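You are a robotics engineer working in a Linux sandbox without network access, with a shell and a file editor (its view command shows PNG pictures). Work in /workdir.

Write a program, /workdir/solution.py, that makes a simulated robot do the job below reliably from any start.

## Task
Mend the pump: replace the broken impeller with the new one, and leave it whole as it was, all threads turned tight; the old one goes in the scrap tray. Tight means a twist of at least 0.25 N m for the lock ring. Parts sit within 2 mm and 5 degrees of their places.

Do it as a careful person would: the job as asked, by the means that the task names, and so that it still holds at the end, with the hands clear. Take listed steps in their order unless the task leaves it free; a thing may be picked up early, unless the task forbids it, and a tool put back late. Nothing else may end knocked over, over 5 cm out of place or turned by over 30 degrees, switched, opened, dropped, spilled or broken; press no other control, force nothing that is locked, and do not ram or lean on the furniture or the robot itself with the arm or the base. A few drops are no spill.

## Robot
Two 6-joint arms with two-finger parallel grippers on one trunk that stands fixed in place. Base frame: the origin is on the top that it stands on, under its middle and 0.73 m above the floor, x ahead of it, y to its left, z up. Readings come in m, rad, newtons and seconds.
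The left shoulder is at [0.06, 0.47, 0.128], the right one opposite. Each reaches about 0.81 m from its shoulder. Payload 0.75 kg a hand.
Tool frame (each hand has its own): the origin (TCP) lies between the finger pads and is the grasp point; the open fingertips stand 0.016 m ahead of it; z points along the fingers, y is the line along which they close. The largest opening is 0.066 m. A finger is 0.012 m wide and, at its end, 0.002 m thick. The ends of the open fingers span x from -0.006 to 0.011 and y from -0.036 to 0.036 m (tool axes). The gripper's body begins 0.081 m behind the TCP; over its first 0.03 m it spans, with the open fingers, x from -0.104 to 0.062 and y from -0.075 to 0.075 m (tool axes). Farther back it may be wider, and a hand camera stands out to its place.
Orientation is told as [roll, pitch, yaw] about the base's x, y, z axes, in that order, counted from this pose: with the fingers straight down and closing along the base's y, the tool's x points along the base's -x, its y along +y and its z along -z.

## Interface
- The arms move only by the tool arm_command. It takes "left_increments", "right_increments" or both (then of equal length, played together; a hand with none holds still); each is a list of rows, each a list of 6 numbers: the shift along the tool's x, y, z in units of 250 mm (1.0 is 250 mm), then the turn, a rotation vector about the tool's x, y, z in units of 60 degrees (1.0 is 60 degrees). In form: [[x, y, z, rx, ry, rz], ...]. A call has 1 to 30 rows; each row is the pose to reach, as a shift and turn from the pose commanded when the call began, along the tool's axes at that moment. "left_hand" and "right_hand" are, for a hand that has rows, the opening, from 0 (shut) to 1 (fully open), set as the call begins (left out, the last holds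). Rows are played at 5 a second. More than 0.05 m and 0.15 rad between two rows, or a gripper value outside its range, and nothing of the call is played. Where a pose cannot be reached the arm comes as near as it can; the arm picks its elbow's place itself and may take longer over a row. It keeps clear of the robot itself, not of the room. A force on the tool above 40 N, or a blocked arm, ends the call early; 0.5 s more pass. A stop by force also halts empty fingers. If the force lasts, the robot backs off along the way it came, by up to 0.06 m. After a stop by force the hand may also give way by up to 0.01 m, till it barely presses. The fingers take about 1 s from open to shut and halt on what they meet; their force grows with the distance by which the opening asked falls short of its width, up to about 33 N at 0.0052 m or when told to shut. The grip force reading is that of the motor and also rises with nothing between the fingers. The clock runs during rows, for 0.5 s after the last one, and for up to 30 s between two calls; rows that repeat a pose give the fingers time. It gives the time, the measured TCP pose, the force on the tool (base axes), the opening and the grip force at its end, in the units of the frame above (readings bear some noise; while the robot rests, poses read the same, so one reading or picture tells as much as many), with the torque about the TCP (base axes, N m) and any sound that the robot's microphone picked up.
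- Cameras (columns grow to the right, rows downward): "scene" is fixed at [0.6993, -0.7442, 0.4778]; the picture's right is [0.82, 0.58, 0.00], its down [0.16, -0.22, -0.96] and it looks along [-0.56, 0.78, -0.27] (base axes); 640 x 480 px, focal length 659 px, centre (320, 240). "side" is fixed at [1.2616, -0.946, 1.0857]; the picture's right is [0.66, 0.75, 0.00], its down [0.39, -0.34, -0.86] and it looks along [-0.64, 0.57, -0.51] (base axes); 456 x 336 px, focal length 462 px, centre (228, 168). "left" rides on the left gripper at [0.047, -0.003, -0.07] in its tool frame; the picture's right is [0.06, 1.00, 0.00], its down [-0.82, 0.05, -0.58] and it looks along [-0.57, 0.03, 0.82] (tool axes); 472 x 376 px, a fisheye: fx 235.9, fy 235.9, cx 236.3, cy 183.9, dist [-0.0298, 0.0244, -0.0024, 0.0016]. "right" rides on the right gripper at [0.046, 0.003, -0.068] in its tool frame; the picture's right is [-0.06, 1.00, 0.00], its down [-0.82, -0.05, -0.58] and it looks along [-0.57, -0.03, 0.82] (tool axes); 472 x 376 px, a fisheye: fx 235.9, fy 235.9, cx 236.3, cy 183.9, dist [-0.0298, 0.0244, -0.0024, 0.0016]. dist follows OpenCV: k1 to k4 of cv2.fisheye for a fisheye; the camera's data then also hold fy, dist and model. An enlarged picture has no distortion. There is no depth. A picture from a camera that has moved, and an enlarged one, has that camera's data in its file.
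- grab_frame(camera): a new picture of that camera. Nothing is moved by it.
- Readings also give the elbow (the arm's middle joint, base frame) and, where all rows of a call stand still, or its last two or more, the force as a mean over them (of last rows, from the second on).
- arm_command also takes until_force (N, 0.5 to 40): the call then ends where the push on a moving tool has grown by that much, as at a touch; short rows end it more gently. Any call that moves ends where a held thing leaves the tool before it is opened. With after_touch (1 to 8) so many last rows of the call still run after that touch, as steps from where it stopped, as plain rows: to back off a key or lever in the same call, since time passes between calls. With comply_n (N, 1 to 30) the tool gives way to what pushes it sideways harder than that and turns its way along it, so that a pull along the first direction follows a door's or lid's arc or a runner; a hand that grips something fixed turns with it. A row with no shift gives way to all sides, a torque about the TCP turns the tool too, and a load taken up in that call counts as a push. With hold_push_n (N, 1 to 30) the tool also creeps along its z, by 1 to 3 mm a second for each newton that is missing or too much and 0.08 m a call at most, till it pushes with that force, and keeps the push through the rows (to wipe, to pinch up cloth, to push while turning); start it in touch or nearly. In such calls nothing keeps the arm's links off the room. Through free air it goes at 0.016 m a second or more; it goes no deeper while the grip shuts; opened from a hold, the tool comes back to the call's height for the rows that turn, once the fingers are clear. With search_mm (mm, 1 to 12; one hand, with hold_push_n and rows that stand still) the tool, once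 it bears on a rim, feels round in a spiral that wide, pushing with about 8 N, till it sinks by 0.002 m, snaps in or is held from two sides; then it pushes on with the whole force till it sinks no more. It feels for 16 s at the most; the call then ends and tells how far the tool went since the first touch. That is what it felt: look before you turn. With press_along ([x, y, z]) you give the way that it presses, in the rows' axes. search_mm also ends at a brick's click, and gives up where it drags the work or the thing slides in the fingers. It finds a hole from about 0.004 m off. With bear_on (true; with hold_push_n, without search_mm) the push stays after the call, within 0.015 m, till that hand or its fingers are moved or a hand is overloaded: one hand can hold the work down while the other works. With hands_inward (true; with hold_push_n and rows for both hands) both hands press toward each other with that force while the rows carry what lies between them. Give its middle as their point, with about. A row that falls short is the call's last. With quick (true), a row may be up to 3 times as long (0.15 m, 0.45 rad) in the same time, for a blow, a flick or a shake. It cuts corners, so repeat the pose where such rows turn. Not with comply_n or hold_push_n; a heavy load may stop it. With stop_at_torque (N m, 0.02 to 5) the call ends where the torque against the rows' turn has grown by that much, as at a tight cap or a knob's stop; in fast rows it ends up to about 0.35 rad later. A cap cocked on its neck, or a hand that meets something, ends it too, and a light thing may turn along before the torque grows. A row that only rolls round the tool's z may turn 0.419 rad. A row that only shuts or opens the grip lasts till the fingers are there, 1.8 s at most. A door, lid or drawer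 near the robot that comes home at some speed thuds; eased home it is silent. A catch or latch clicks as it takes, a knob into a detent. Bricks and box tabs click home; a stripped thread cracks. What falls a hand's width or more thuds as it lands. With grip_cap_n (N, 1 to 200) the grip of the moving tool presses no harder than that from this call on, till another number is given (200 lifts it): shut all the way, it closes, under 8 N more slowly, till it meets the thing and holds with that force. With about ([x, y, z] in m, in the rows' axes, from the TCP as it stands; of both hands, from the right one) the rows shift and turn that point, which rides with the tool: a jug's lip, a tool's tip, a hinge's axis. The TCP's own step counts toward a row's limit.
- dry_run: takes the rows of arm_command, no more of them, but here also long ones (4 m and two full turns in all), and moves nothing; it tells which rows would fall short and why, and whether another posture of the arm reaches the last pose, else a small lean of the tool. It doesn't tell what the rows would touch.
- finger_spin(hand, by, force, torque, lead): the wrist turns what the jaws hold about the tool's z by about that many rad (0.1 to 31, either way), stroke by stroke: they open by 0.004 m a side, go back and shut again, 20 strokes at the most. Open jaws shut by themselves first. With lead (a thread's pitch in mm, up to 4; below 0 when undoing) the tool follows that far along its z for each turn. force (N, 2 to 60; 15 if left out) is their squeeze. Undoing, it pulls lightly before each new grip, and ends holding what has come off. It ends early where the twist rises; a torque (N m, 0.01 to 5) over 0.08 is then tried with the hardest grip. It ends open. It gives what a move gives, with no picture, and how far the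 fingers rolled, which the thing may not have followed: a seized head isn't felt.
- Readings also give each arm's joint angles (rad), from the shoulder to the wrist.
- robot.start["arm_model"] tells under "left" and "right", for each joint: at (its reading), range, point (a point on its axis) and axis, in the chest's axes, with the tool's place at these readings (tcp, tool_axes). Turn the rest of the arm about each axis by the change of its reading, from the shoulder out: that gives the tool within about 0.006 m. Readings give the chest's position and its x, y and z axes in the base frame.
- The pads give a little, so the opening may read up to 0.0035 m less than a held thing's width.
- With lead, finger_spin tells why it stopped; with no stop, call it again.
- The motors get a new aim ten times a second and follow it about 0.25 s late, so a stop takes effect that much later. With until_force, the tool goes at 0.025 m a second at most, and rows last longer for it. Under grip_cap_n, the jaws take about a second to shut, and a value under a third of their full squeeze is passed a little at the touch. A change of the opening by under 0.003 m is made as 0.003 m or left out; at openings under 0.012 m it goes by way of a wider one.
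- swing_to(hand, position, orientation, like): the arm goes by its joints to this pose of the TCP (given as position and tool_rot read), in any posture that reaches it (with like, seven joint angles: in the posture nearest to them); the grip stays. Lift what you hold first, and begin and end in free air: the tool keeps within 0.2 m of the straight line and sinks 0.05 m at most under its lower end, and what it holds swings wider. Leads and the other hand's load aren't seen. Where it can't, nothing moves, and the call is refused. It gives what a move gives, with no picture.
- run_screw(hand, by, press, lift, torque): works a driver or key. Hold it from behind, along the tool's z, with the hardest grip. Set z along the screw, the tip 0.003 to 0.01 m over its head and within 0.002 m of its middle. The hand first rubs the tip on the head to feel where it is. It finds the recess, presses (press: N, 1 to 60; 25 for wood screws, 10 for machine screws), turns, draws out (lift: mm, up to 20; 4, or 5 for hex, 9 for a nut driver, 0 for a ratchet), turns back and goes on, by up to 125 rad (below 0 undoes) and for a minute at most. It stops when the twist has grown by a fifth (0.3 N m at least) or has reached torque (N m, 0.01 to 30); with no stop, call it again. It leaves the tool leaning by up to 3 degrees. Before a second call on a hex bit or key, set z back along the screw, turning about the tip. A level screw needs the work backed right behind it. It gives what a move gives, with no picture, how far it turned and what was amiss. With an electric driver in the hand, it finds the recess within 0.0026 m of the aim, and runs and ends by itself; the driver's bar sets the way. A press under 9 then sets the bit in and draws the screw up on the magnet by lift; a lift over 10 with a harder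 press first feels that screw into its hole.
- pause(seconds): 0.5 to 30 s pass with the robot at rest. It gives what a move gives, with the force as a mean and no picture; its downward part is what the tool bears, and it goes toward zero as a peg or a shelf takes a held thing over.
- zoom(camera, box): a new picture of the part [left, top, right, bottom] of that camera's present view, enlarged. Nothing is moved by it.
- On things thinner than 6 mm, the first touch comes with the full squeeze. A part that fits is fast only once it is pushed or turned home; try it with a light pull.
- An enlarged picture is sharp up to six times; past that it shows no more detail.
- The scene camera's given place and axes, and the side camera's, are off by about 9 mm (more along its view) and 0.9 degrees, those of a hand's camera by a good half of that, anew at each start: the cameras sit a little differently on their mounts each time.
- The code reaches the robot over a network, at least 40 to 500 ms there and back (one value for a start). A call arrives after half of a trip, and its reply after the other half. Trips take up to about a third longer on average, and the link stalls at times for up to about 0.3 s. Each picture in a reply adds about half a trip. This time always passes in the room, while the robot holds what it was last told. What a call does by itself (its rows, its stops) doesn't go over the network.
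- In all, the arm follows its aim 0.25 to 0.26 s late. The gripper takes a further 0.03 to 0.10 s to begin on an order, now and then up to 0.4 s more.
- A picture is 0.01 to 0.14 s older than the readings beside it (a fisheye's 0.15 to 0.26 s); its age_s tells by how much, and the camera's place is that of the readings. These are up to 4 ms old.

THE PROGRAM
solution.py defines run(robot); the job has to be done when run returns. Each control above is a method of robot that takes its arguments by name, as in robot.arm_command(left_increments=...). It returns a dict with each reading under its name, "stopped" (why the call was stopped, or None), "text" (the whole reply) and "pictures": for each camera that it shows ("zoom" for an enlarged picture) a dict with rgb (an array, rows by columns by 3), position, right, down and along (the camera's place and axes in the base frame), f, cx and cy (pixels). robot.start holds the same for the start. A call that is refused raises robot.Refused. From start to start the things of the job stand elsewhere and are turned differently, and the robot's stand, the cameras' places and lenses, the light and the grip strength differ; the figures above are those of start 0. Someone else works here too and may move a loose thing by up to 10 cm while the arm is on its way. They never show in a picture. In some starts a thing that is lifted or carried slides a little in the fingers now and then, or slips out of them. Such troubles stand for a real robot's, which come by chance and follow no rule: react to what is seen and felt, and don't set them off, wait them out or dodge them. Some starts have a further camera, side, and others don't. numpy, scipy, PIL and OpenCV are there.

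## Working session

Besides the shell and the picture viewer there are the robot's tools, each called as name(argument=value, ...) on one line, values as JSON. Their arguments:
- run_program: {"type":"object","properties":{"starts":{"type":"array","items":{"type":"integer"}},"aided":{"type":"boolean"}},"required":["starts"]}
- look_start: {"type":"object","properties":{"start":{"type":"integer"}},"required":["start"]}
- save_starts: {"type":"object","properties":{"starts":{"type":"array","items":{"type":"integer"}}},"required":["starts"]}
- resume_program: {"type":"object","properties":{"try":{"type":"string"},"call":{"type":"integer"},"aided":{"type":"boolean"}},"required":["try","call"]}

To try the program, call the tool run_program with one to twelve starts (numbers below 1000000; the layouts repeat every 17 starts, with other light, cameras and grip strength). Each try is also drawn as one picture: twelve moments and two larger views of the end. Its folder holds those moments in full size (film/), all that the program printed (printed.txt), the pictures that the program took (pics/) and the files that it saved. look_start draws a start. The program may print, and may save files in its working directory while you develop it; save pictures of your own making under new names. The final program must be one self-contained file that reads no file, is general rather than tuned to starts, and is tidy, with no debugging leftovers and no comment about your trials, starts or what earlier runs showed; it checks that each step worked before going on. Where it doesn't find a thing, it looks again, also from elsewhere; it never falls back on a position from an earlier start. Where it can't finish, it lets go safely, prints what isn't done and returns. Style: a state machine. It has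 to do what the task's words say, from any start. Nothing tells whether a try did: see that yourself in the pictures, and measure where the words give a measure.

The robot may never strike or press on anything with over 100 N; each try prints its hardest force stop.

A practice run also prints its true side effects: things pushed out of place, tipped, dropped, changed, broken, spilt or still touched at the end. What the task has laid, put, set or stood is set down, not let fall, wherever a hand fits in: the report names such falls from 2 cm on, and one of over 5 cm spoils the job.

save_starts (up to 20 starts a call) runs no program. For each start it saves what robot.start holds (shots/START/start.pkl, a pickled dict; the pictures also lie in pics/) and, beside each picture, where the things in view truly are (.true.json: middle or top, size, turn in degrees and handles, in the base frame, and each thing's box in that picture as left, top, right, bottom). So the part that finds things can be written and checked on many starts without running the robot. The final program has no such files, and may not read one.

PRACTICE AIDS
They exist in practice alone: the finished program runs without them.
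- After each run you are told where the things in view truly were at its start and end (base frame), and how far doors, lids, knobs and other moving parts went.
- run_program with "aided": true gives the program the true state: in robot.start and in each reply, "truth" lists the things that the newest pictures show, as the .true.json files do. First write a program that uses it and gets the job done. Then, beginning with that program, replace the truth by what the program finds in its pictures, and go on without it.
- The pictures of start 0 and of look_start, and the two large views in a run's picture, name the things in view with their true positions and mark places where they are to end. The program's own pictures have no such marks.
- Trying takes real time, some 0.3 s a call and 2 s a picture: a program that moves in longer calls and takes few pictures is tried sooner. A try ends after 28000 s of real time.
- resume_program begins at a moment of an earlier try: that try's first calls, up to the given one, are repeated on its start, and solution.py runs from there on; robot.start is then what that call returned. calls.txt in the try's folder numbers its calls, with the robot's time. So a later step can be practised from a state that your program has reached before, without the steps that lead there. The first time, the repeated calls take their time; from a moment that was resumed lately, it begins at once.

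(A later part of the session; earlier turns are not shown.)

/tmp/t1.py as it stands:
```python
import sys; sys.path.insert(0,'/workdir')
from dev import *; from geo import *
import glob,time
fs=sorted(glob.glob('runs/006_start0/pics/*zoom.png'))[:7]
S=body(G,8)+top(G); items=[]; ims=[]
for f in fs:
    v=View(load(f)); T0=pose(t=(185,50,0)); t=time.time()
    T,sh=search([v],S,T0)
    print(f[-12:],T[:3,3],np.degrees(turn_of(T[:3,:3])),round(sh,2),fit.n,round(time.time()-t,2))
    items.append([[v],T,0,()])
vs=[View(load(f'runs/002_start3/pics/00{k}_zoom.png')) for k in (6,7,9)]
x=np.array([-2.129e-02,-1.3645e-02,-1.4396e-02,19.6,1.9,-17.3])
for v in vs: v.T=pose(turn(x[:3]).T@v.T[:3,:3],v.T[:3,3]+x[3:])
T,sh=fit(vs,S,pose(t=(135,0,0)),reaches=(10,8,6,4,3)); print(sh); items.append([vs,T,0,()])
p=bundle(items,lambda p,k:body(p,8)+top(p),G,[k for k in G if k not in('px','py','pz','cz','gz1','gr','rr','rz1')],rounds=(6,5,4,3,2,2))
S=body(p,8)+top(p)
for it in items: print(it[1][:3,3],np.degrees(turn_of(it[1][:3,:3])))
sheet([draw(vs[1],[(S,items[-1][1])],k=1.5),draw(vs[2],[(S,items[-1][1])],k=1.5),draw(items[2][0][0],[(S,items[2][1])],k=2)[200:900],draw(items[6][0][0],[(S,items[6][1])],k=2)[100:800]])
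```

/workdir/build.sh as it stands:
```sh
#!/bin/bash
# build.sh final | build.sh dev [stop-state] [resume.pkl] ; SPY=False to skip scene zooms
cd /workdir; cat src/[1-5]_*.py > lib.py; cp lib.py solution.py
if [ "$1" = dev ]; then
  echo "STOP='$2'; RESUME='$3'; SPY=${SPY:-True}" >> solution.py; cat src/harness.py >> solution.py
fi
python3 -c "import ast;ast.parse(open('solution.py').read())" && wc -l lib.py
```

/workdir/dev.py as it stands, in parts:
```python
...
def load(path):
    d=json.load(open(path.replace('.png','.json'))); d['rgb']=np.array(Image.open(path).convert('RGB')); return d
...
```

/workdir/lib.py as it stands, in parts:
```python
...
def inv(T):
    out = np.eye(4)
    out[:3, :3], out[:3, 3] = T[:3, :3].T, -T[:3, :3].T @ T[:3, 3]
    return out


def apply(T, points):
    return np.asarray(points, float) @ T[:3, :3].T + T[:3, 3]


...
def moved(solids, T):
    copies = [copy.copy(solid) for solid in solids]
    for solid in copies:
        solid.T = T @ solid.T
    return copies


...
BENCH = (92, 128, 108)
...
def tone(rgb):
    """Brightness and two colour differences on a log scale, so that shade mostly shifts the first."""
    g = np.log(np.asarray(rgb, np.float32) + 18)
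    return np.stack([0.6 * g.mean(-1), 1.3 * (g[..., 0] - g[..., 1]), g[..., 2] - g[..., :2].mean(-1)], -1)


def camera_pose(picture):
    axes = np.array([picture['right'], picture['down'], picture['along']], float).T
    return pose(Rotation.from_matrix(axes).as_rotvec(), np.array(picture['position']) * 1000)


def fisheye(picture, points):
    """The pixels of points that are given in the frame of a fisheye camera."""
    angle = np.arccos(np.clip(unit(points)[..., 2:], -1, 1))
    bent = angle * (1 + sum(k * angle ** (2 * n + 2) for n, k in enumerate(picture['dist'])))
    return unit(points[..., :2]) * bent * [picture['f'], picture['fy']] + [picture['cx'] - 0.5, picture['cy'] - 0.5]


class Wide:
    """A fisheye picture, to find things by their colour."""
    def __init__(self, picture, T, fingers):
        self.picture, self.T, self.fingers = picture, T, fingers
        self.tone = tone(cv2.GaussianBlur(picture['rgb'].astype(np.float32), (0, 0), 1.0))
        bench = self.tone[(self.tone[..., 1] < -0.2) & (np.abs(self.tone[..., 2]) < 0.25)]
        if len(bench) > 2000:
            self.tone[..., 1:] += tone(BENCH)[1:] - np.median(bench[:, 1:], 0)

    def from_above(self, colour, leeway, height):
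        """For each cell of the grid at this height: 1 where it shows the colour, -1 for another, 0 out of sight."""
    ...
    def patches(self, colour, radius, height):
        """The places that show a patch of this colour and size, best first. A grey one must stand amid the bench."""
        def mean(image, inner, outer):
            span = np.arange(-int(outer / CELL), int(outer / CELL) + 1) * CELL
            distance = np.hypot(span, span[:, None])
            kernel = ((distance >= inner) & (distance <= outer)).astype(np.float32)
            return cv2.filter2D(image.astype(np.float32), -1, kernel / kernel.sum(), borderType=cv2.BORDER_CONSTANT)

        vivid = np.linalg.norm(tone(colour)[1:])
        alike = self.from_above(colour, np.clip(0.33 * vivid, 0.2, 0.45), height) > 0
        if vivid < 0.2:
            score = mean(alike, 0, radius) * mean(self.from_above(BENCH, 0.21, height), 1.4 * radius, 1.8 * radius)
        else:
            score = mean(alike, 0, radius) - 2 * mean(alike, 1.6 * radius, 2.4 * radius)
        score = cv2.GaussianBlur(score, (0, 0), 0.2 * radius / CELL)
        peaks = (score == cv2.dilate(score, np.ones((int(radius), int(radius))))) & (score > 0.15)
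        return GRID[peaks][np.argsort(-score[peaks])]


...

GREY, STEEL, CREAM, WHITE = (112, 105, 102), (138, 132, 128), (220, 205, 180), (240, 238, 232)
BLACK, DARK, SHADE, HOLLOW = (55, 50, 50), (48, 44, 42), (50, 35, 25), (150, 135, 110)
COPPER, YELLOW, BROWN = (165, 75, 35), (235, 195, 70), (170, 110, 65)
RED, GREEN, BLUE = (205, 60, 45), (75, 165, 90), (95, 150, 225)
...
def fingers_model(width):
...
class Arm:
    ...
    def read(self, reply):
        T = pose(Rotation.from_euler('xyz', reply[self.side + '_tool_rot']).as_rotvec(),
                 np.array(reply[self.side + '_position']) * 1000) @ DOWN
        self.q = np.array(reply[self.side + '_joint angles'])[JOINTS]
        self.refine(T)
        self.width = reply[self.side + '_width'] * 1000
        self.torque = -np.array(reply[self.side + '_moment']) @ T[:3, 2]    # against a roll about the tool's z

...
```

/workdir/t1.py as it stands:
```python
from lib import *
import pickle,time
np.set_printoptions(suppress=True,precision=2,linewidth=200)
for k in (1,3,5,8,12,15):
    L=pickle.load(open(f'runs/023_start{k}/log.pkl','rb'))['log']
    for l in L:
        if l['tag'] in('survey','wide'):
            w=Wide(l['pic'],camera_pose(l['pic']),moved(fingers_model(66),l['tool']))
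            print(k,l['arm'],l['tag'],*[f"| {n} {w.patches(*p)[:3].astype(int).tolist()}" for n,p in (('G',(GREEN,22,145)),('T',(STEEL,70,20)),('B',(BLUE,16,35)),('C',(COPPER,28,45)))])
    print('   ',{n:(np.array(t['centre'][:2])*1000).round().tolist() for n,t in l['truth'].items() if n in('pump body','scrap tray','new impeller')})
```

View /tmp/w1.jpg

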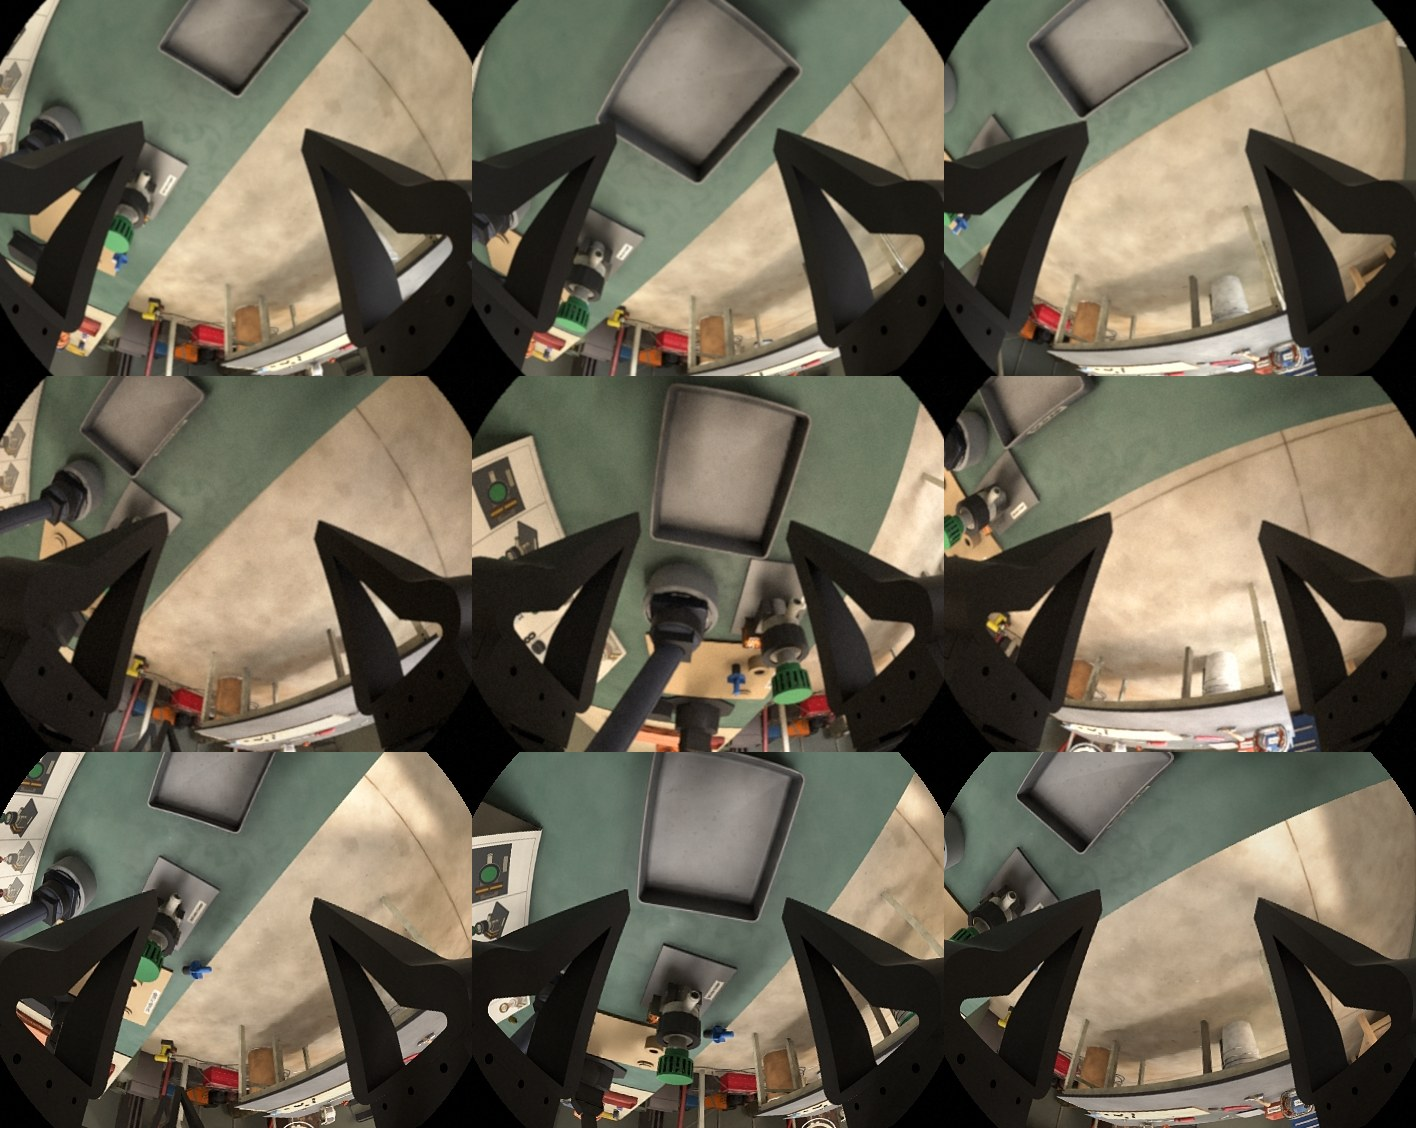

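```bash
cd /workdir && cat > t2.py <<'EOF'
from lib import *
import pickle
from PIL import Image
np.set_printoptions(suppress=True,precision=2,linewidth=200)
ims=[]
print(tone(STEEL),tone(BENCH),tone(COPPER),tone(GREEN),tone(BLUE),tone(RED),tone(BROWN))
for k in (1,3,5,8,12,15):
    L=pickle.load(open(f'runs/023_start{k}/log.pkl','rb'))['log']
    row=[]
    tr=None
    for l in L:
        if 'scrap tray' in l['truth']: tr=np.array(l['truth']['scrap tray']['centre'])*1000
    for l in L:
        if l['tag'] in('survey','wide') and l['arm']=='left':
            w=Wide(l['pic'],camera_pose(l['pic']),moved(fingers_model(66),l['tool']))
            uv=fisheye(l['pic'],apply(inv(w.T),[tr])).astype(int)[0]
            raw=tone(l['pic']['rgb'])
            if uv[1]>0: print(k,w.tone[uv[1],uv[0]],raw[uv[1],uv[0]])
            a=w.from_above(STEEL,0.2,20);b=w.from_above(BENCH,0.21,20)
            row.append(np.dstack([a*127+127,b*127+127,b*127+127]).astype(np.uint8)[:,100:])
    ims.append(np.hstack(row))
Image.fromarray(np.vstack(ims[:4])).save('/tmp/w1.jpg',quality=88)
EOF
python3 t2.py
```

```text
[ 3.01  0.05 -0.05] [ 2.9  -0.37 -0.01] [ 2.74  0.88 -0.9 ] [ 2.88 -0.88 -0.19] [ 3.07 -0.52  0.57] [ 2.78  1.37 -0.74] [ 2.9   0.5  -0.63]
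1 [ 2.94  0.08 -0.13] [ 2.94  0.08 -0.13]
1 [ 3.01  0.08 -0.13] [ 3.01  0.08 -0.13]
1 [ 3.09  0.06 -0.12] [ 3.09  0.07 -0.11]
3 [ 2.93  0.14 -0.18] [ 2.93  0.16 -0.17]
3 [ 3.09  0.11 -0.15] [ 3.09  0.11 -0.15]
3 [ 2.49  0.06 -0.1 ] [ 2.48  0.06 -0.11]
5 [ 3.06  0.05 -0.06] [ 3.06  0.05 -0.06]
5 [ 3.06 -0.11 -0.02] [ 3.06  0.05 -0.05]
5 [ 3.06  0.05 -0.05] [ 3.05  0.04 -0.05]
8 [ 3.05  0.07 -0.1 ] [ 3.06  0.08 -0.09]
8 [ 3.09  0.08 -0.09] [ 3.09  0.09 -0.09]
8 [ 3.14  0.08 -0.08] [ 3.14  0.08 -0.09]
12 [ 3.08  0.08 -0.11] [ 3.08  0.08 -0.1 ]
12 [ 3.1   0.07 -0.1 ] [ 3.1   0.07 -0.1 ]
12 [ 2.96  0.08 -0.11] [ 2.96  0.08 -0.11]
15 [ 3.06  0.07 -0.1 ] [ 3.06  0.08 -0.1 ]
```

View /tmp/w1.jpg

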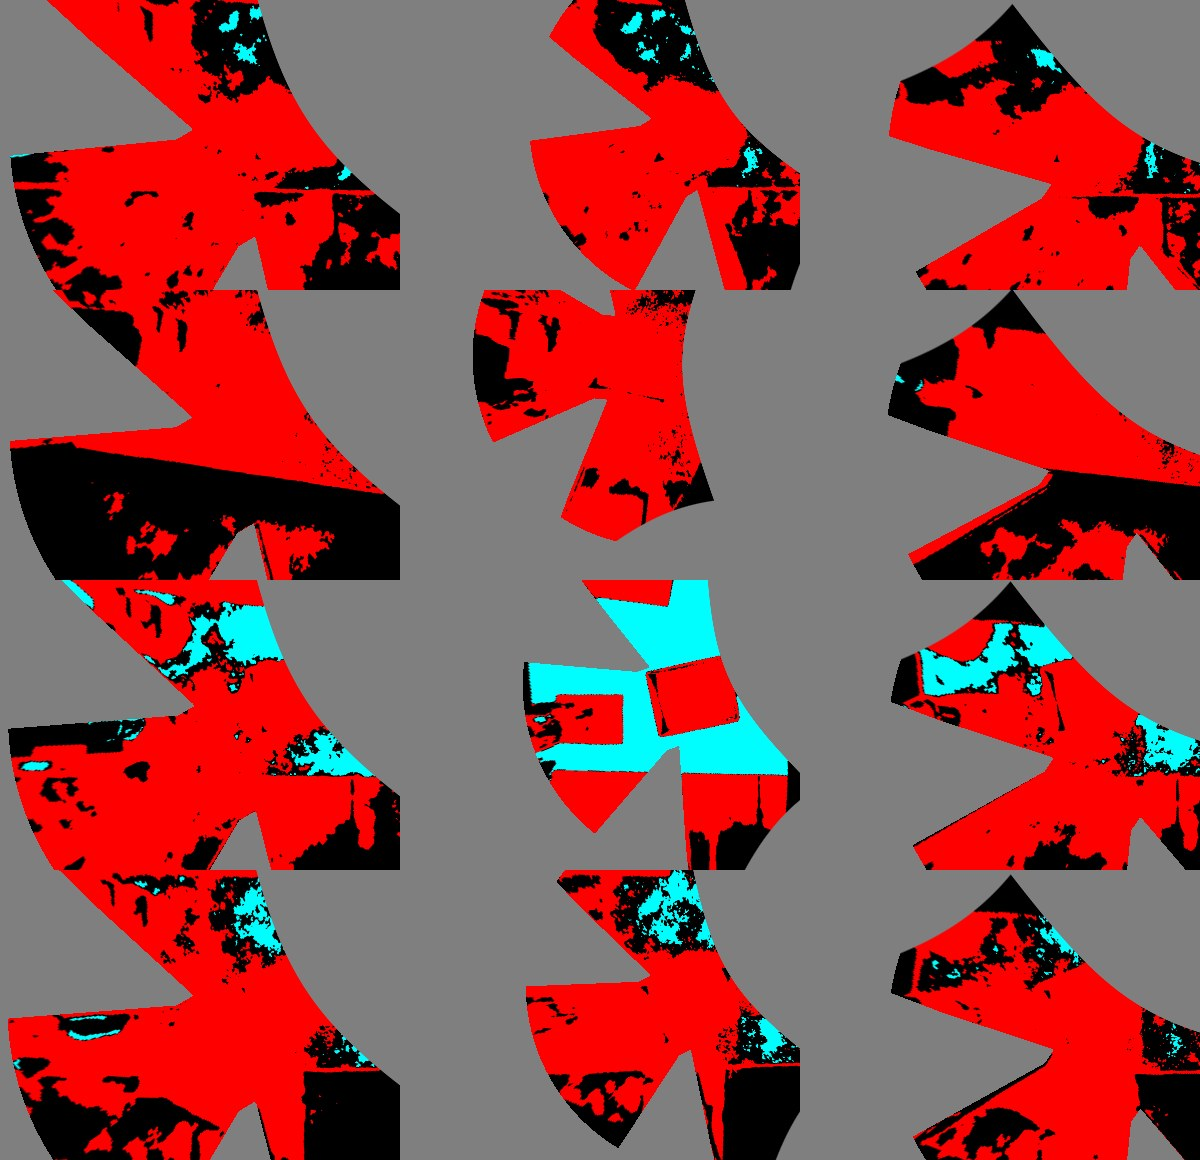

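```bash
cd /workdir && cat > t2.py <<'EOF'
from lib import *
import pickle
from PIL import Image
np.set_printoptions(suppress=True,precision=2,linewidth=200)
for k in (1,3,5,8,12,15):
    L=pickle.load(open(f'runs/023_start{k}/log.pkl','rb'))['log']
    for l in L:
        if l['tag'] in('survey','wide'):
            T=camera_pose(l['pic']); rgb=cv2.GaussianBlur(l['pic']['rgb'].astype(np.float32),(0,0),1.5)
            out=[]
            for p in ([(-60,400,0),(220,400,0),(220,150,0),(240,-330,0),(0,100,0),(400,200,-700)]):
                uv=fisheye(l['pic'],apply(inv(T),[p])).astype(int)[0]
                if 0<uv[1]<376 and 0<uv[0]<472: out.append(f'{rgb[uv[1],uv[0]].astype(int)}{tone(rgb[uv[1],uv[0]])[1:]}')
            print(k,l['arm'][0],*out)
EOF
python3 t2.py; grep -n "BENCH" *.py src/*.py | head
```

```text
1 l [131 143 121][-0.1 -0.1] [115 133 111][-0.16 -0.1 ] [102 115  96][-0.14 -0.1 ] [107 121 103][-0.14 -0.09]
1 l [108 126 107][-0.18 -0.08] [133 144 123][-0.09 -0.1 ] [119 137 114][-0.16 -0.1 ] [71 79 65][-0.12 -0.11] [121 112 100][ 0.09 -0.13]
1 l [103 121 101][-0.18 -0.09] [48 49 41][-0.01 -0.12] [119 138 115][-0.17 -0.1 ] [106 121 100][-0.15 -0.11] [126 141 119][-0.13 -0.1 ]
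1 r [30 25 21][ 0.13 -0.14] [33 29 24][ 0.12 -0.16] [81 87 73][-0.08 -0.12] [119 127 104][-0.07 -0.15] [32 28 19][ 0.13 -0.26] [110 119  97][-0.08 -0.14]
3 l [110 116  95][-0.06 -0.15] [204 173 138][ 0.2  -0.27] [36 36 30][ 0.   -0.13] [ 97 106  85][-0.09 -0.15]
3 l [113 123 100][-0.1  -0.14] [28 49 26][-0.48 -0.22] [43 41 38][ 0.05 -0.07] [24 21 17][ 0.11 -0.16]
3 l [105 115  93][-0.1  -0.14] [122 129 105][-0.06 -0.15] [30 26 19][ 0.1  -0.22] [77 74 68][ 0.04 -0.08] [174 160 128][ 0.1  -0.23]
3 r [39 41 35][-0.06 -0.08] [27 23 21][ 0.11 -0.1 ] [40 40 34][ 0.01 -0.1 ] [131 134 116][-0.02 -0.12] [38 33 25][ 0.14 -0.23] [101 115  99][-0.14 -0.07]
5 l [102 114 102][-0.12 -0.05] [208 191 153][ 0.1  -0.24] [121 139 122][-0.16 -0.06] [101 116 102][-0.15 -0.05]
5 l [100 119 103][-0.19 -0.05] [87 97 86][-0.12 -0.05] [87 97 72][-0.12 -0.2 ] [29 27 23][ 0.07 -0.11] [123 117 112][ 0.05 -0.06]
5 l [ 93 109  95][-0.17 -0.05] [82 93 82][-0.14 -0.05] [24 21 16][ 0.11 -0.17] [113 131 114][-0.16 -0.06] [108 123 109][-0.14 -0.05]
5 r [30 26 22][ 0.11 -0.15] [37 32 27][ 0.11 -0.15] [47 41 36][ 0.13 -0.13] [246 210 162][ 0.19 -0.31] [64 60 58][ 0.06 -0.05] [203 170 129][ 0.21 -0.32]
8 l [102 115  98][-0.14 -0.08] [135 152 132][-0.13 -0.07] [117 130 113][-0.12 -0.08] [78 74 66][ 0.06 -0.11]
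8 l [119 137 116][-0.17 -0.08] [114 127 109][-0.12 -0.09] [30 50 26][-0.44 -0.27] [131 145 125][-0.11 -0.08] [145 135 125][ 0.08 -0.1 ]
8 l [102 119  99][-0.17 -0.09] [106 119 100][-0.12 -0.1 ] [38 31 26][ 0.16 -0.19] [122 137 118][-0.14 -0.08] [122 135 116][-0.11 -0.09]
8 r [39 32 25][ 0.17 -0.21] [27 21 16][ 0.17 -0.2 ] [27 22 16][ 0.17 -0.21] [170 172 152][-0.02 -0.1 ] [47 42 40][ 0.12 -0.07] [158 143 112][ 0.12 -0.26]
12 l [129 143 122][-0.12 -0.09] [146 157 131][-0.08 -0.13] [75 82 67][-0.09 -0.13] [121 136 115][-0.13 -0.09]
12 l [39 36 30][ 0.07 -0.13] [55 98 57][-0.6 -0.2] [55 51 46][ 0.08 -0.11] [151 141 129][ 0.08 -0.11]
12 l [111 127 107][-0.15 -0.09] [126 140 120][-0.12 -0.09] [82 78 59][ 0.05 -0.24] [78 77 68][ 0.03 -0.11] [209 185 151][ 0.14 -0.24]
12 r [30 26 21][ 0.11 -0.17] [19 16 11][ 0.1  -0.18] [39 35 30][ 0.09 -0.14] [207 170 124][ 0.24 -0.37] [67 79 64][-0.18 -0.1 ] [100  99  78][ 0.01 -0.21]
15 l [118 130 112][-0.11 -0.09] [106 121 102][-0.15 -0.09] [ 99 113  95][-0.14 -0.09] [109 123 105][-0.13 -0.08]
15 l [126 140 120][-0.11 -0.09] [46 64 41][-0.33 -0.19] [113 124 106][-0.11 -0.09] [108 119 102][-0.12 -0.09]
15 l [ 90 103  87][-0.15 -0.09] [116 128 110][-0.11 -0.09] [33 29 25][ 0.1  -0.13] [ 96 109  92][-0.14 -0.09] [180 159 131][ 0.15 -0.23]
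15 r [44 40 37][ 0.08 -0.09] [17 14 10][ 0.09 -0.16] [45 42 37][ 0.06 -0.1 ] [146 133 109][ 0.11 -0.22] [46 41 33][ 0.11 -0.18] [138 131 107][ 0.06 -0.19]
lib.py:157:BENCH = (92, 128, 108)
lib.py:188:            self.tone[..., 1:] += tone(BENCH)[1:] - np.median(bench[:, 1:], 0)
lib.py:200:        return self.from_above(BENCH, 0.21, 0) > 0
lib.py:213:            score = mean(alike, 0, radius) * mean(self.from_above(BENCH, 0.21, height), 1.4 * radius, 1.8 * radius)
lib.py:246:    depth, colour = np.full(len(rays), np.inf), np.tile(np.array(BENCH, float), (len(rays), 1))
solution.py:157:BENCH = (92, 128, 108)
solution.py:188:            self.tone[..., 1:] += tone(BENCH)[1:] - np.median(bench[:, 1:], 0)
solution.py:200:        return self.from_above(BENCH, 0.21, 0) > 0
solution.py:213:            score = mean(alike, 0, radius) * mean(self.from_above(BENCH, 0.21, height), 1.4 * radius, 1.8 * radius)
solution.py:246:    depth, colour = np.full(len(rays), np.inf), np.tile(np.array(BENCH, float), (len(rays), 1))
```

```bash
cd /workdir && python3 - <<'EOF'
import re
s=open('src/1_vision.py').read()
s=s.replace("BENCH = (92, 128, 108)","BENCH = (112, 127, 108)")
s=s.replace("""        bench = self.tone[(self.tone[..., 1] < -0.2) & (np.abs(self.tone[..., 2]) < 0.25)]
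        if len(bench) > 2000:
            self.tone[..., 1:] += tone(BENCH)[1:] - np.median(bench[:, 1:], 0)
""","""        for leeway in (0.13, 0.08):
            cast = self.tone - tone(BENCH)
            cast = cast[(np.linalg.norm(cast[..., 1:], axis=-1) < leeway) & (cast[..., 0] > -0.3)]
            if len(cast) > 2000:
                self.tone[..., 1:] -= np.median(cast[:, 1:], 0)
""")
s=s.replace("self.from_above(BENCH, 0.21, 0)","self.from_above(BENCH, 0.1, 0)").replace("self.from_above(BENCH, 0.21, height)","self.from_above(BENCH, 0.1, height)")
s=s.replace("np.clip(0.33 * vivid, 0.2, 0.45)","np.clip(0.4 * vivid, 0.11, 0.45)")
s=s.replace("cast = self.tone - tone(BENCH)\n            cast = cast[(np.linalg.norm(cast[..., 1:], axis=-1) < leeway) & (cast[..., 0] > -0.3)]\n            if len(cast) > 2000:\n                self.tone[..., 1:] -= np.median(cast[:, 1:], 0)",
"tint = self.tone - tone(BENCH)\n            tint = tint[(np.linalg.norm(tint[..., 1:], axis=-1) < leeway) & (tint[..., 0] > -0.3)]\n            if len(tint) > 2000:\n                self.tone[..., 1:] -= np.median(tint[:, 1:], 0)")
open('src/1_vision.py','w').write(s)
s=open('src/2_models.py').read()
s=s.replace("(138, 132, 128)","(140, 131, 122)")
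open('src/2_models.py','w').write(s)
EOF
./build.sh dev open_top; python3 t1.py
cat > t2.py <<'EOF'
from lib import *
import pickle
from PIL import Image
np.set_printoptions(suppress=True,precision=2,linewidth=200)
ims=[]
for k in (1,3,5,8):
    L=pickle.load(open(f'runs/023_start{k}/log.pkl','rb'))['log']
    row=[]
    for l in L:
        if l['tag'] in('survey','wide'):
            w=Wide(l['pic'],camera_pose(l['pic']),moved(fingers_model(66),l['tool']))
            a=w.from_above(STEEL,0.11,20);b=w.from_above(BENCH,0.1,20)
            row.append(np.dstack([a*127+127,b*127+127,b*127+127]).astype(np.uint8)[:,100:] if l['arm']=='left' else np.dstack([a*127+127,b*127+127,b*127+127]).astype(np.uint8)[:,:400])
    ims.append(np.hstack(row))
Image.fromarray(np.vstack(ims[:4])).save('/tmp/w1.jpg',quality=88)
EOF
python3 t2.py
```

```text
1430 lib.py
1 left survey | G [] | T [[156, 262], [146, 42]] | B [] | C []
1 left wide | G [] | T [[156, 280]] | B [] | C []
1 left wide | G [] | T [[160, 276], [168, 28]] | B [] | C []
1 right survey | G [] | T [] | B [[212, -198]] | C []
    {'new impeller': [213.0, -203.0], 'scrap tray': [175.0, 294.0], 'pump body': [185.0, 0.0]}
3 left survey | G [] | T [[60, 214]] | B [] | C []
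3 left wide | G [] | T [[50, 172]] | B [] | C []
3 left wide | G [[142, 110]] | T [] | B [] | C []
3 right survey | G [] | T [] | B [[108, -178]] | C []
    {'new impeller': [111.0, -175.0], 'pump body': [135.0, 0.0], 'scrap tray': [32.0, 176.0]}
5 left survey | G [[188, 56]] | T [[140, 260], [170, 76]] | B [[276, -12]] | C []
5 left wide | G [] | T [[134, 282]] | B [[264, 16]] | C []
5 left wide | G [] | T [[140, 264], [174, 70]] | B [] | C []
5 right survey | G [] | T [] | B [[298, -46]] | C []
    {'new impeller': [288.0, -37.0], 'pump body': [185.0, 50.0], 'scrap tray': [131.0, 282.0]}
8 left survey | G [[196, 32]] | T [[168, 254], [182, 52], [12, -12]] | B [[284, -208]] | C []
8 left wide | G [] | T [[160, 272], [174, 46]] | B [] | C []
8 left wide | G [] | T [[172, 270], [184, 58]] | B [] | C []
8 right survey | G [] | T [] | B [[272, -190]] | C []
    {'new impeller': [274.0, -194.0], 'pump body': [185.0, 50.0], 'scrap tray': [158.0, 288.0]}
12 left survey | G [] | T [[120, 228]] | B [] | C []
12 left wide | G [] | T [[118, 212]] | B [] | C []
12 left wide | G [[152, 112]] | T [[112, 248]] | B [] | C []
12 right survey | G [] | T [] | B [[124, -210]] | C []
    {'new impeller': [106.0, -208.0], 'pump body': [135.0, 0.0], 'scrap tray': [90.0, 206.0]}
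15 left survey | G [] | T [[32, 220], [132, 72]] | B [] | C []
15 left wide | G [] | T [[26, 248]] | B [] | C []
15 left wide | G [] | T [[164, 84]] | B [] | C []
15 right survey | G [] | T [] | B [[18, -64]] | C []
    {'new impeller': [42.0, -93.0], 'scrap tray': [24.0, 259.0], 'pump body': [135.0, 50.0]}
```

View /tmp/w1.jpg

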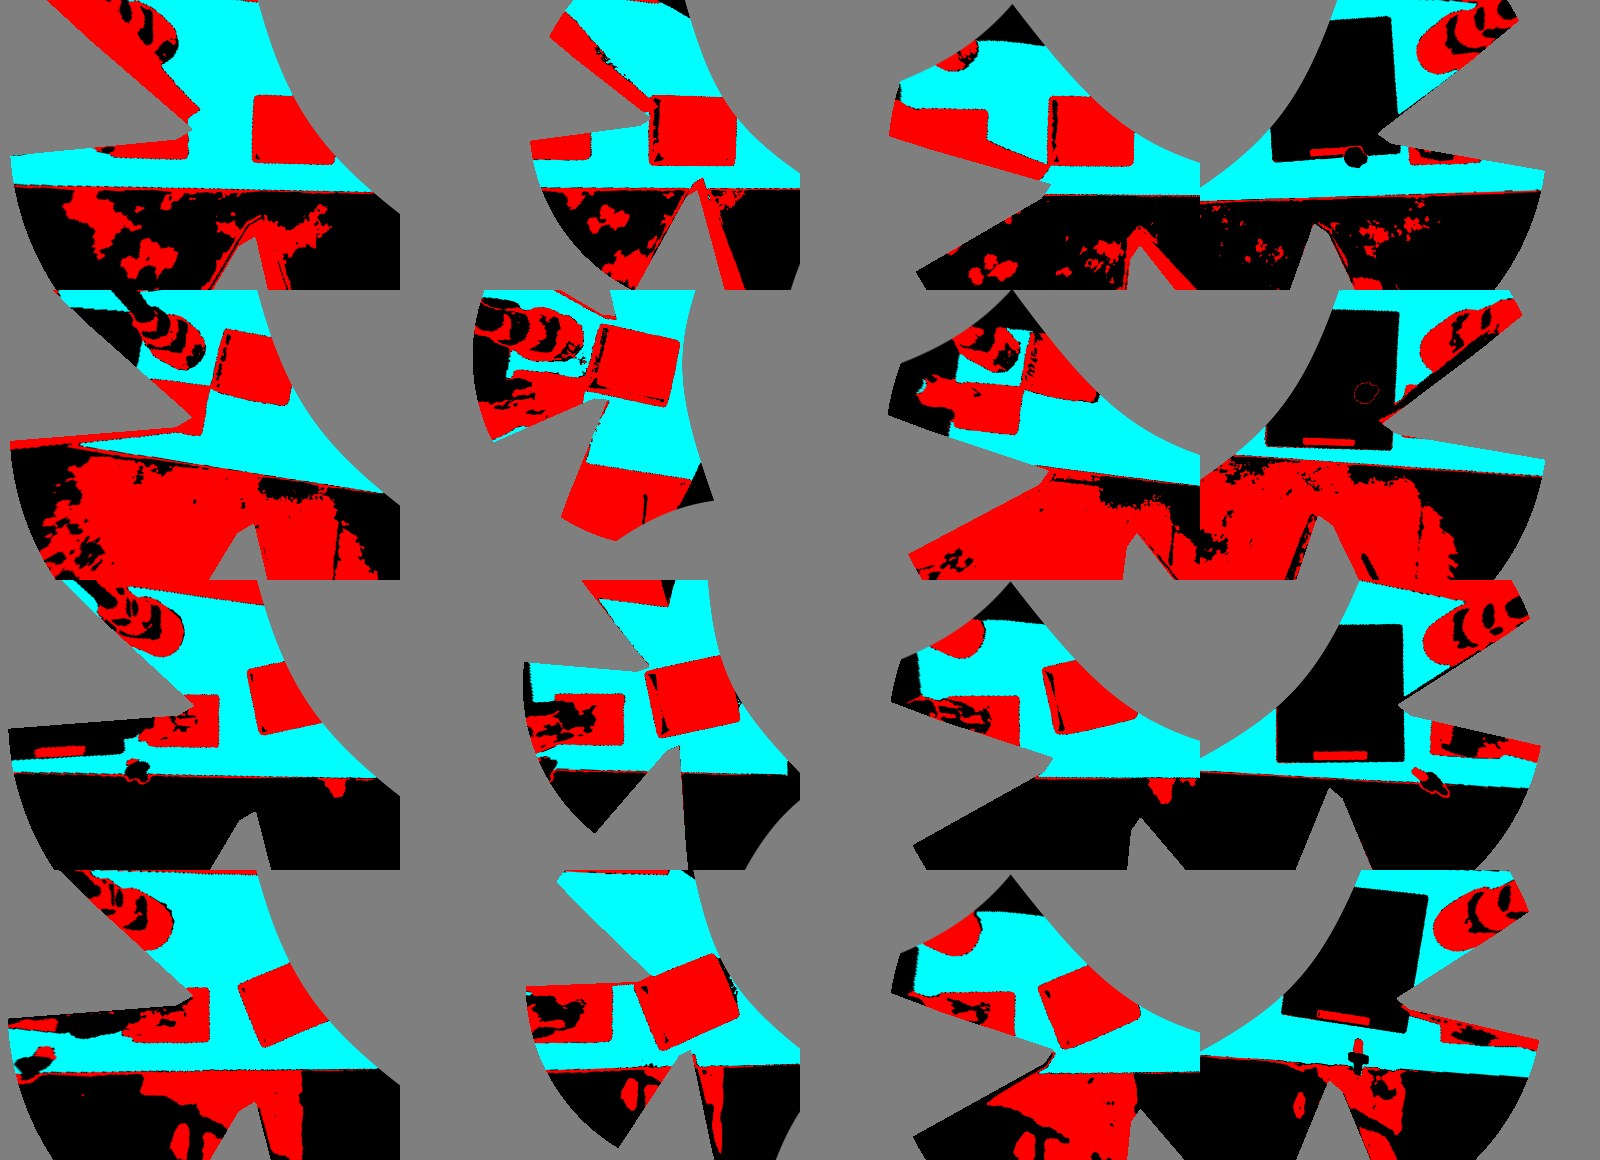

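run_program(starts=[0,15], aided=true)

```text
start 0: the program ran to its end; ended at 225 s after 121 calls; force stops 0; side effects: none; picture: runs/025_start0/film.png
truly, at the start (base frame, m): new impeller middle [0.167, -0.095, 0.041], turned 113.0 degrees; pump cover middle [0.185, 0.05, 0.105], turned 90.0 degrees; slip ring middle [0.185, 0.05, 0.09], turned 90.0 degrees; lock ring middle [0.185, 0.05, 0.082], turned 90.0 degrees; inlet strainer middle [0.185, 0.05, 0.133], turned 90.0 degrees; scrap tray top [0.151, 0.262, 0.004], turned 66.0 degrees; scrap tray middle [0.151, 0.262, 0.018], turned 66.0 degrees; pump body middle [0.185, 0.05, 0.038], turned 90.0 degrees; pump parts board middle [0.13, -0.212, 0.019], turned 95.0 degrees
truly, at the end (base frame, m): new impeller middle [0.167, -0.095, 0.041], turned 113.0 degrees; pump cover middle [0.185, 0.05, 0.105], turned 90.0 degrees; lock ring middle [0.185, 0.05, 0.082], turned 90.0 degrees; inlet strainer middle [0.185, 0.05, 0.133], turned 90.0 degrees; scrap tray top [0.151, 0.262, 0.004], turned 66.0 degrees; pump parts board middle [0.13, -0.212, 0.019], turned 95.0 degrees; scrap tray middle [0.151, 0.262, 0.018], turned 66.0 degrees; pump body middle [0.185, 0.05, 0.038], turned 90.0 degrees
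lf.tray, (150, 250))
    ~~~~~~~~~^^^^^^^^^^^^^^^^^^^^^^^
  File "solution.py", line 911, in find
    raise Trouble(f'the {thing.name} is nowhere to be seen')
<run_path>.Trouble: the scrap tray is nowhere to be seen
[90 162s]    TRUTH trouble body [185.  50.] 90.0 | new impel [ -18 -145   41] t0 | pump cove [  0   0 105] t0 | lock ring [ 0  0 82] t0 | inlet str [  0   0 133] t0
[90 162s] ===== survey cpu 31
[93 172s]   patches (75, 165, 90) [[170.0, 56.0]]
[95 174s]   patches (75, 165, 90) [[174.0, 50.0]]
[96 174s]   identify pump 0.77 d [ 0.2 -0.5 -0.6  0.  -0.  -0.6] [178.   47.    0.3] t0.0 y-1
[96 174s]   identify pump 0.76 d [ -0.3   0.6  -0.9   0.1  -0.  -15.6] [178.   47.    0.3] t0.1 y-1
[96 174s]   identify pump 0.77 d [-0.2  0.6 -0.9  0.  -0.  14.4] [178.   46.9   0.2] t0.0 y-1
[96 174s]   identify pump 0.41 d [-0.5  0.4 -1.3 -0.1  0.2  7. ] [177.5  46.4  -0.1] t0.2 y-23
[98 181s]   patches (140, 131, 122) [[146.0, 252.0]]
[100 184s]   patches (140, 131, 122) [[146.0, 258.0]]
[101 184s]   identify scrap tray 0.36 d [-0.7  0.2  1.1 -0.1 -0.  -4.8] [144.1 260.6   0.6] t0.1 y65
[101 184s]   identify scrap tray 0.20 d [-3.4  0.8 -1.3  0.  -0.  -3.5] [125.7 252.3  -1.3] t0.0 y156
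[101 184s]   identify scrap tray 0.40 d [-0.8  0.2  1.2 -0.  -0.   5.1] [144.1 260.6   0.7] t0.1 y65
[101 184s]   identify scrap tray 0.21 d [-6.  -1.6 -4.3  0.   0.   5.3] [126.5 253.1  -4.6] t0.0 y155
[103 190s]   patches (140, 131, 122) [[144.0, 258.0], [-26.0, 10.0]]
[105 195s]   patches (140, 131, 122) [[140.0, 258.0]]
[107 199s]   patches (140, 131, 122) []
[109 202s]   patches (140, 131, 122) [[-28.0, 4.0]]
[112 211s]   patches (140, 131, 122) []
[114 215s]   patches (140, 131, 122) [[-6.0, 24.0]]
[116 218s]   patches (140, 131, 122) []
[118 221s]   patches (140, 131, 122) [[-14.0, 14.0]]
[120 224s]   patches (140, 131, 122) [[-16.0, 2.0]]
survey: the scrap tray is nowhere to be seen
Traceback (most recent call last):
  File "solution.py", line 1486, in g
    out = f(self, *a, **k)
  File "solution.py", line 1333, in survey
    self.find(self.tray, (150, 250))
    ~~~~~~~~~^^^^^^^^^^^^^^^^^^^^^^^
  File "solution.py", line 911, in find
    raise Trouble(f'the {thing.name} is nowhere to be seen')
<run_path>.Trouble: the scrap tray is nowhere to be seen
[121 224s]    TRUTH trouble body [185.  50.] 90.0 | new impel [ -18 -145   41] t0 | pump cove [  0   0 105] t0 | lock ring [ 0  0 82] t0 | inlet str [  0   0 133] t0
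Not done: the pump is untouched.
[121 224s] end cpu 42

start 15: the program ran to its end; ended at 212 s after 101 calls; force stops 0; side effects: none; picture: runs/025_start15/film.png
truly, at the start (base frame, m): new impeller middle [0.042, -0.093, 0.041], turned 92.0 degrees; pump cover middle [0.135, 0.05, 0.105], turned 90.0 degrees; lock ring middle [0.135, 0.05, 0.082], turned 90.0 degrees; inlet strainer middle [0.135, 0.05, 0.133], turned 90.0 degrees; scrap tray top [0.024, 0.259, 0.004], turned 105.0 degrees
truly, at the end (base frame, m): new impeller middle [0.042, -0.093, 0.041], turned 92.0 degrees; pump cover middle [0.135, 0.05, 0.105], turned 90.0 degrees; lock ring middle [0.135, 0.05, 0.082], turned 90.0 degrees; inlet strainer middle [0.135, 0.05, 0.133], turned 90.0 degrees; scrap tray top [0.024, 0.259, 0.004], turned 105.0 degrees; scrap tray middle [0.024, 0.259, 0.018], turned 105.0 degrees; pump body middle [0.135, 0.05, 0.038], turned 90.0 degrees; pump leaflet middle [-0.249, 0.034, 0.133], turned 90.0 degrees; pump parts board middle [0.014, -0.213, 0.019], turned 92.0 degrees
.2] t0.3 y-22
[85 174s]   identify pump 0.73 d [-6.2  0.2 -1.3  0.2 -0.  14.4] [128.4  48.2   0.2] t0.2 y-1
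[85 174s] ===== survey cpu 30
[87 181s]   patches (75, 165, 90) [[124.0, 52.0]]
[89 184s]   patches (75, 165, 90) [[116.0, 50.0]]
[90 184s]   identify pump 0.74 d [-1.6  0.1 -0.8  0.2 -0.  -0.6] [128.5  48.1   0.2] t0.2 y-1
[90 184s]   identify pump 0.74 d [ -4.9   0.2  -1.3   0.2  -0.  -15.6] [128.5  48.1   0.1] t0.2 y-1
[90 184s]   identify pump 0.38 d [-6.3 -0.  -1.1  0.1 -0.   0.9] [128.5  47.8   0.1] t0.1 y-29
[90 184s]   identify pump 0.36 d [-7.4 -0.3 -1.1  0.1 -0.  -2.4] [128.6  47.9   0. ] t0.1 y28
[92 192s]   patches (140, 131, 122) [[120.0, 60.0], [26.0, 218.0]]
[94 196s]   patches (140, 131, 122) [[22.0, 240.0]]
[95 196s]   identify scrap tray 0.48 d [-1.9  8.2  0.6  0.1  0.   4.2] [ 18.8 261.   -0.5] t0.1 y104
[95 196s]   identify scrap tray 0.49 d [ 0.7  6.8  0.6  0.1 -0.  -5.8] [ 18.8 261.   -0.5] t0.1 y104
[95 196s]   identify scrap tray 0.25 d [ 0.5  3.8 -4.6  0.1 -0.   4.2] [ 35.9 248.5  -5.1] t0.1 y14
[95 196s]   identify scrap tray 0.25 d [ 28.2   6.  -13.2   0.   -0.1  -5.7] [ 34.2 246.  -11.8] t0.1 y14
[97 204s]   patches (140, 131, 122) [[40.0, 236.0], [108.0, 434.0]]
[99 209s]   patches (140, 131, 122) [[22.0, 246.0]]
[100 209s]   identify scrap tray 0.48 d [-2.3  6.3 -0.2  0.1  0.1  4.2] [ 18.9 260.6  -1. ] t0.1 y104
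[100 209s]   identify scrap tray 0.27 d [ 0.6  2.  -2.5  0.   0.   4.2] [ 36.3 248.9  -3.3] t0.0 y14
[100 209s]   identify scrap tray 0.50 d [ 1.7  6.1 -0.6  0.1  0.1 -5.9] [ 18.8 260.6  -1.1] t0.1 y104
[100 209s]   identify scrap tray 0.24 d [ 28.3   3.3 -14.8   0.   -0.1  -5.8] [ 33.7 244.9 -12.1] t0.1 y14
survey: the left arm cannot get a view of a place
Traceback (most recent call last):
  File "solution.py", line 909, in find
    if self.identify(arm, thing, place):
       ~~~~~~~~~~~~~^^^^^^^^^^^^^^^^^^^
  File "solution.py", line 875, in identify
    self.hover(arm, place, 215 if radius > 50 or height > 100 else 150)
    ~~~~~~~~~~^^^^^^^^^^^^^^^^^^^^^^^^^^^^^^^^^^^^^^^^^^^^^^^^^^^^^^^^^
  File "solution.py", line 827, in hover
    raise Trouble(f'the {arm.side} arm cannot get a view of a place')
<run_path>.Trouble: the left arm cannot get a view of a place
[101 209s]    TRUTH trouble body [135.  50.] 90.0 | new impel [ -93 -143   41] t0 | pump cove [  0   0 105] t0 | lock ring [ 0  0 82] t0 | inlet str [  0   0 133] t0 | pump leaf [-384  -16  133] t0
Not done: the pump is untouched.
[101 209s] end cpu 40
```

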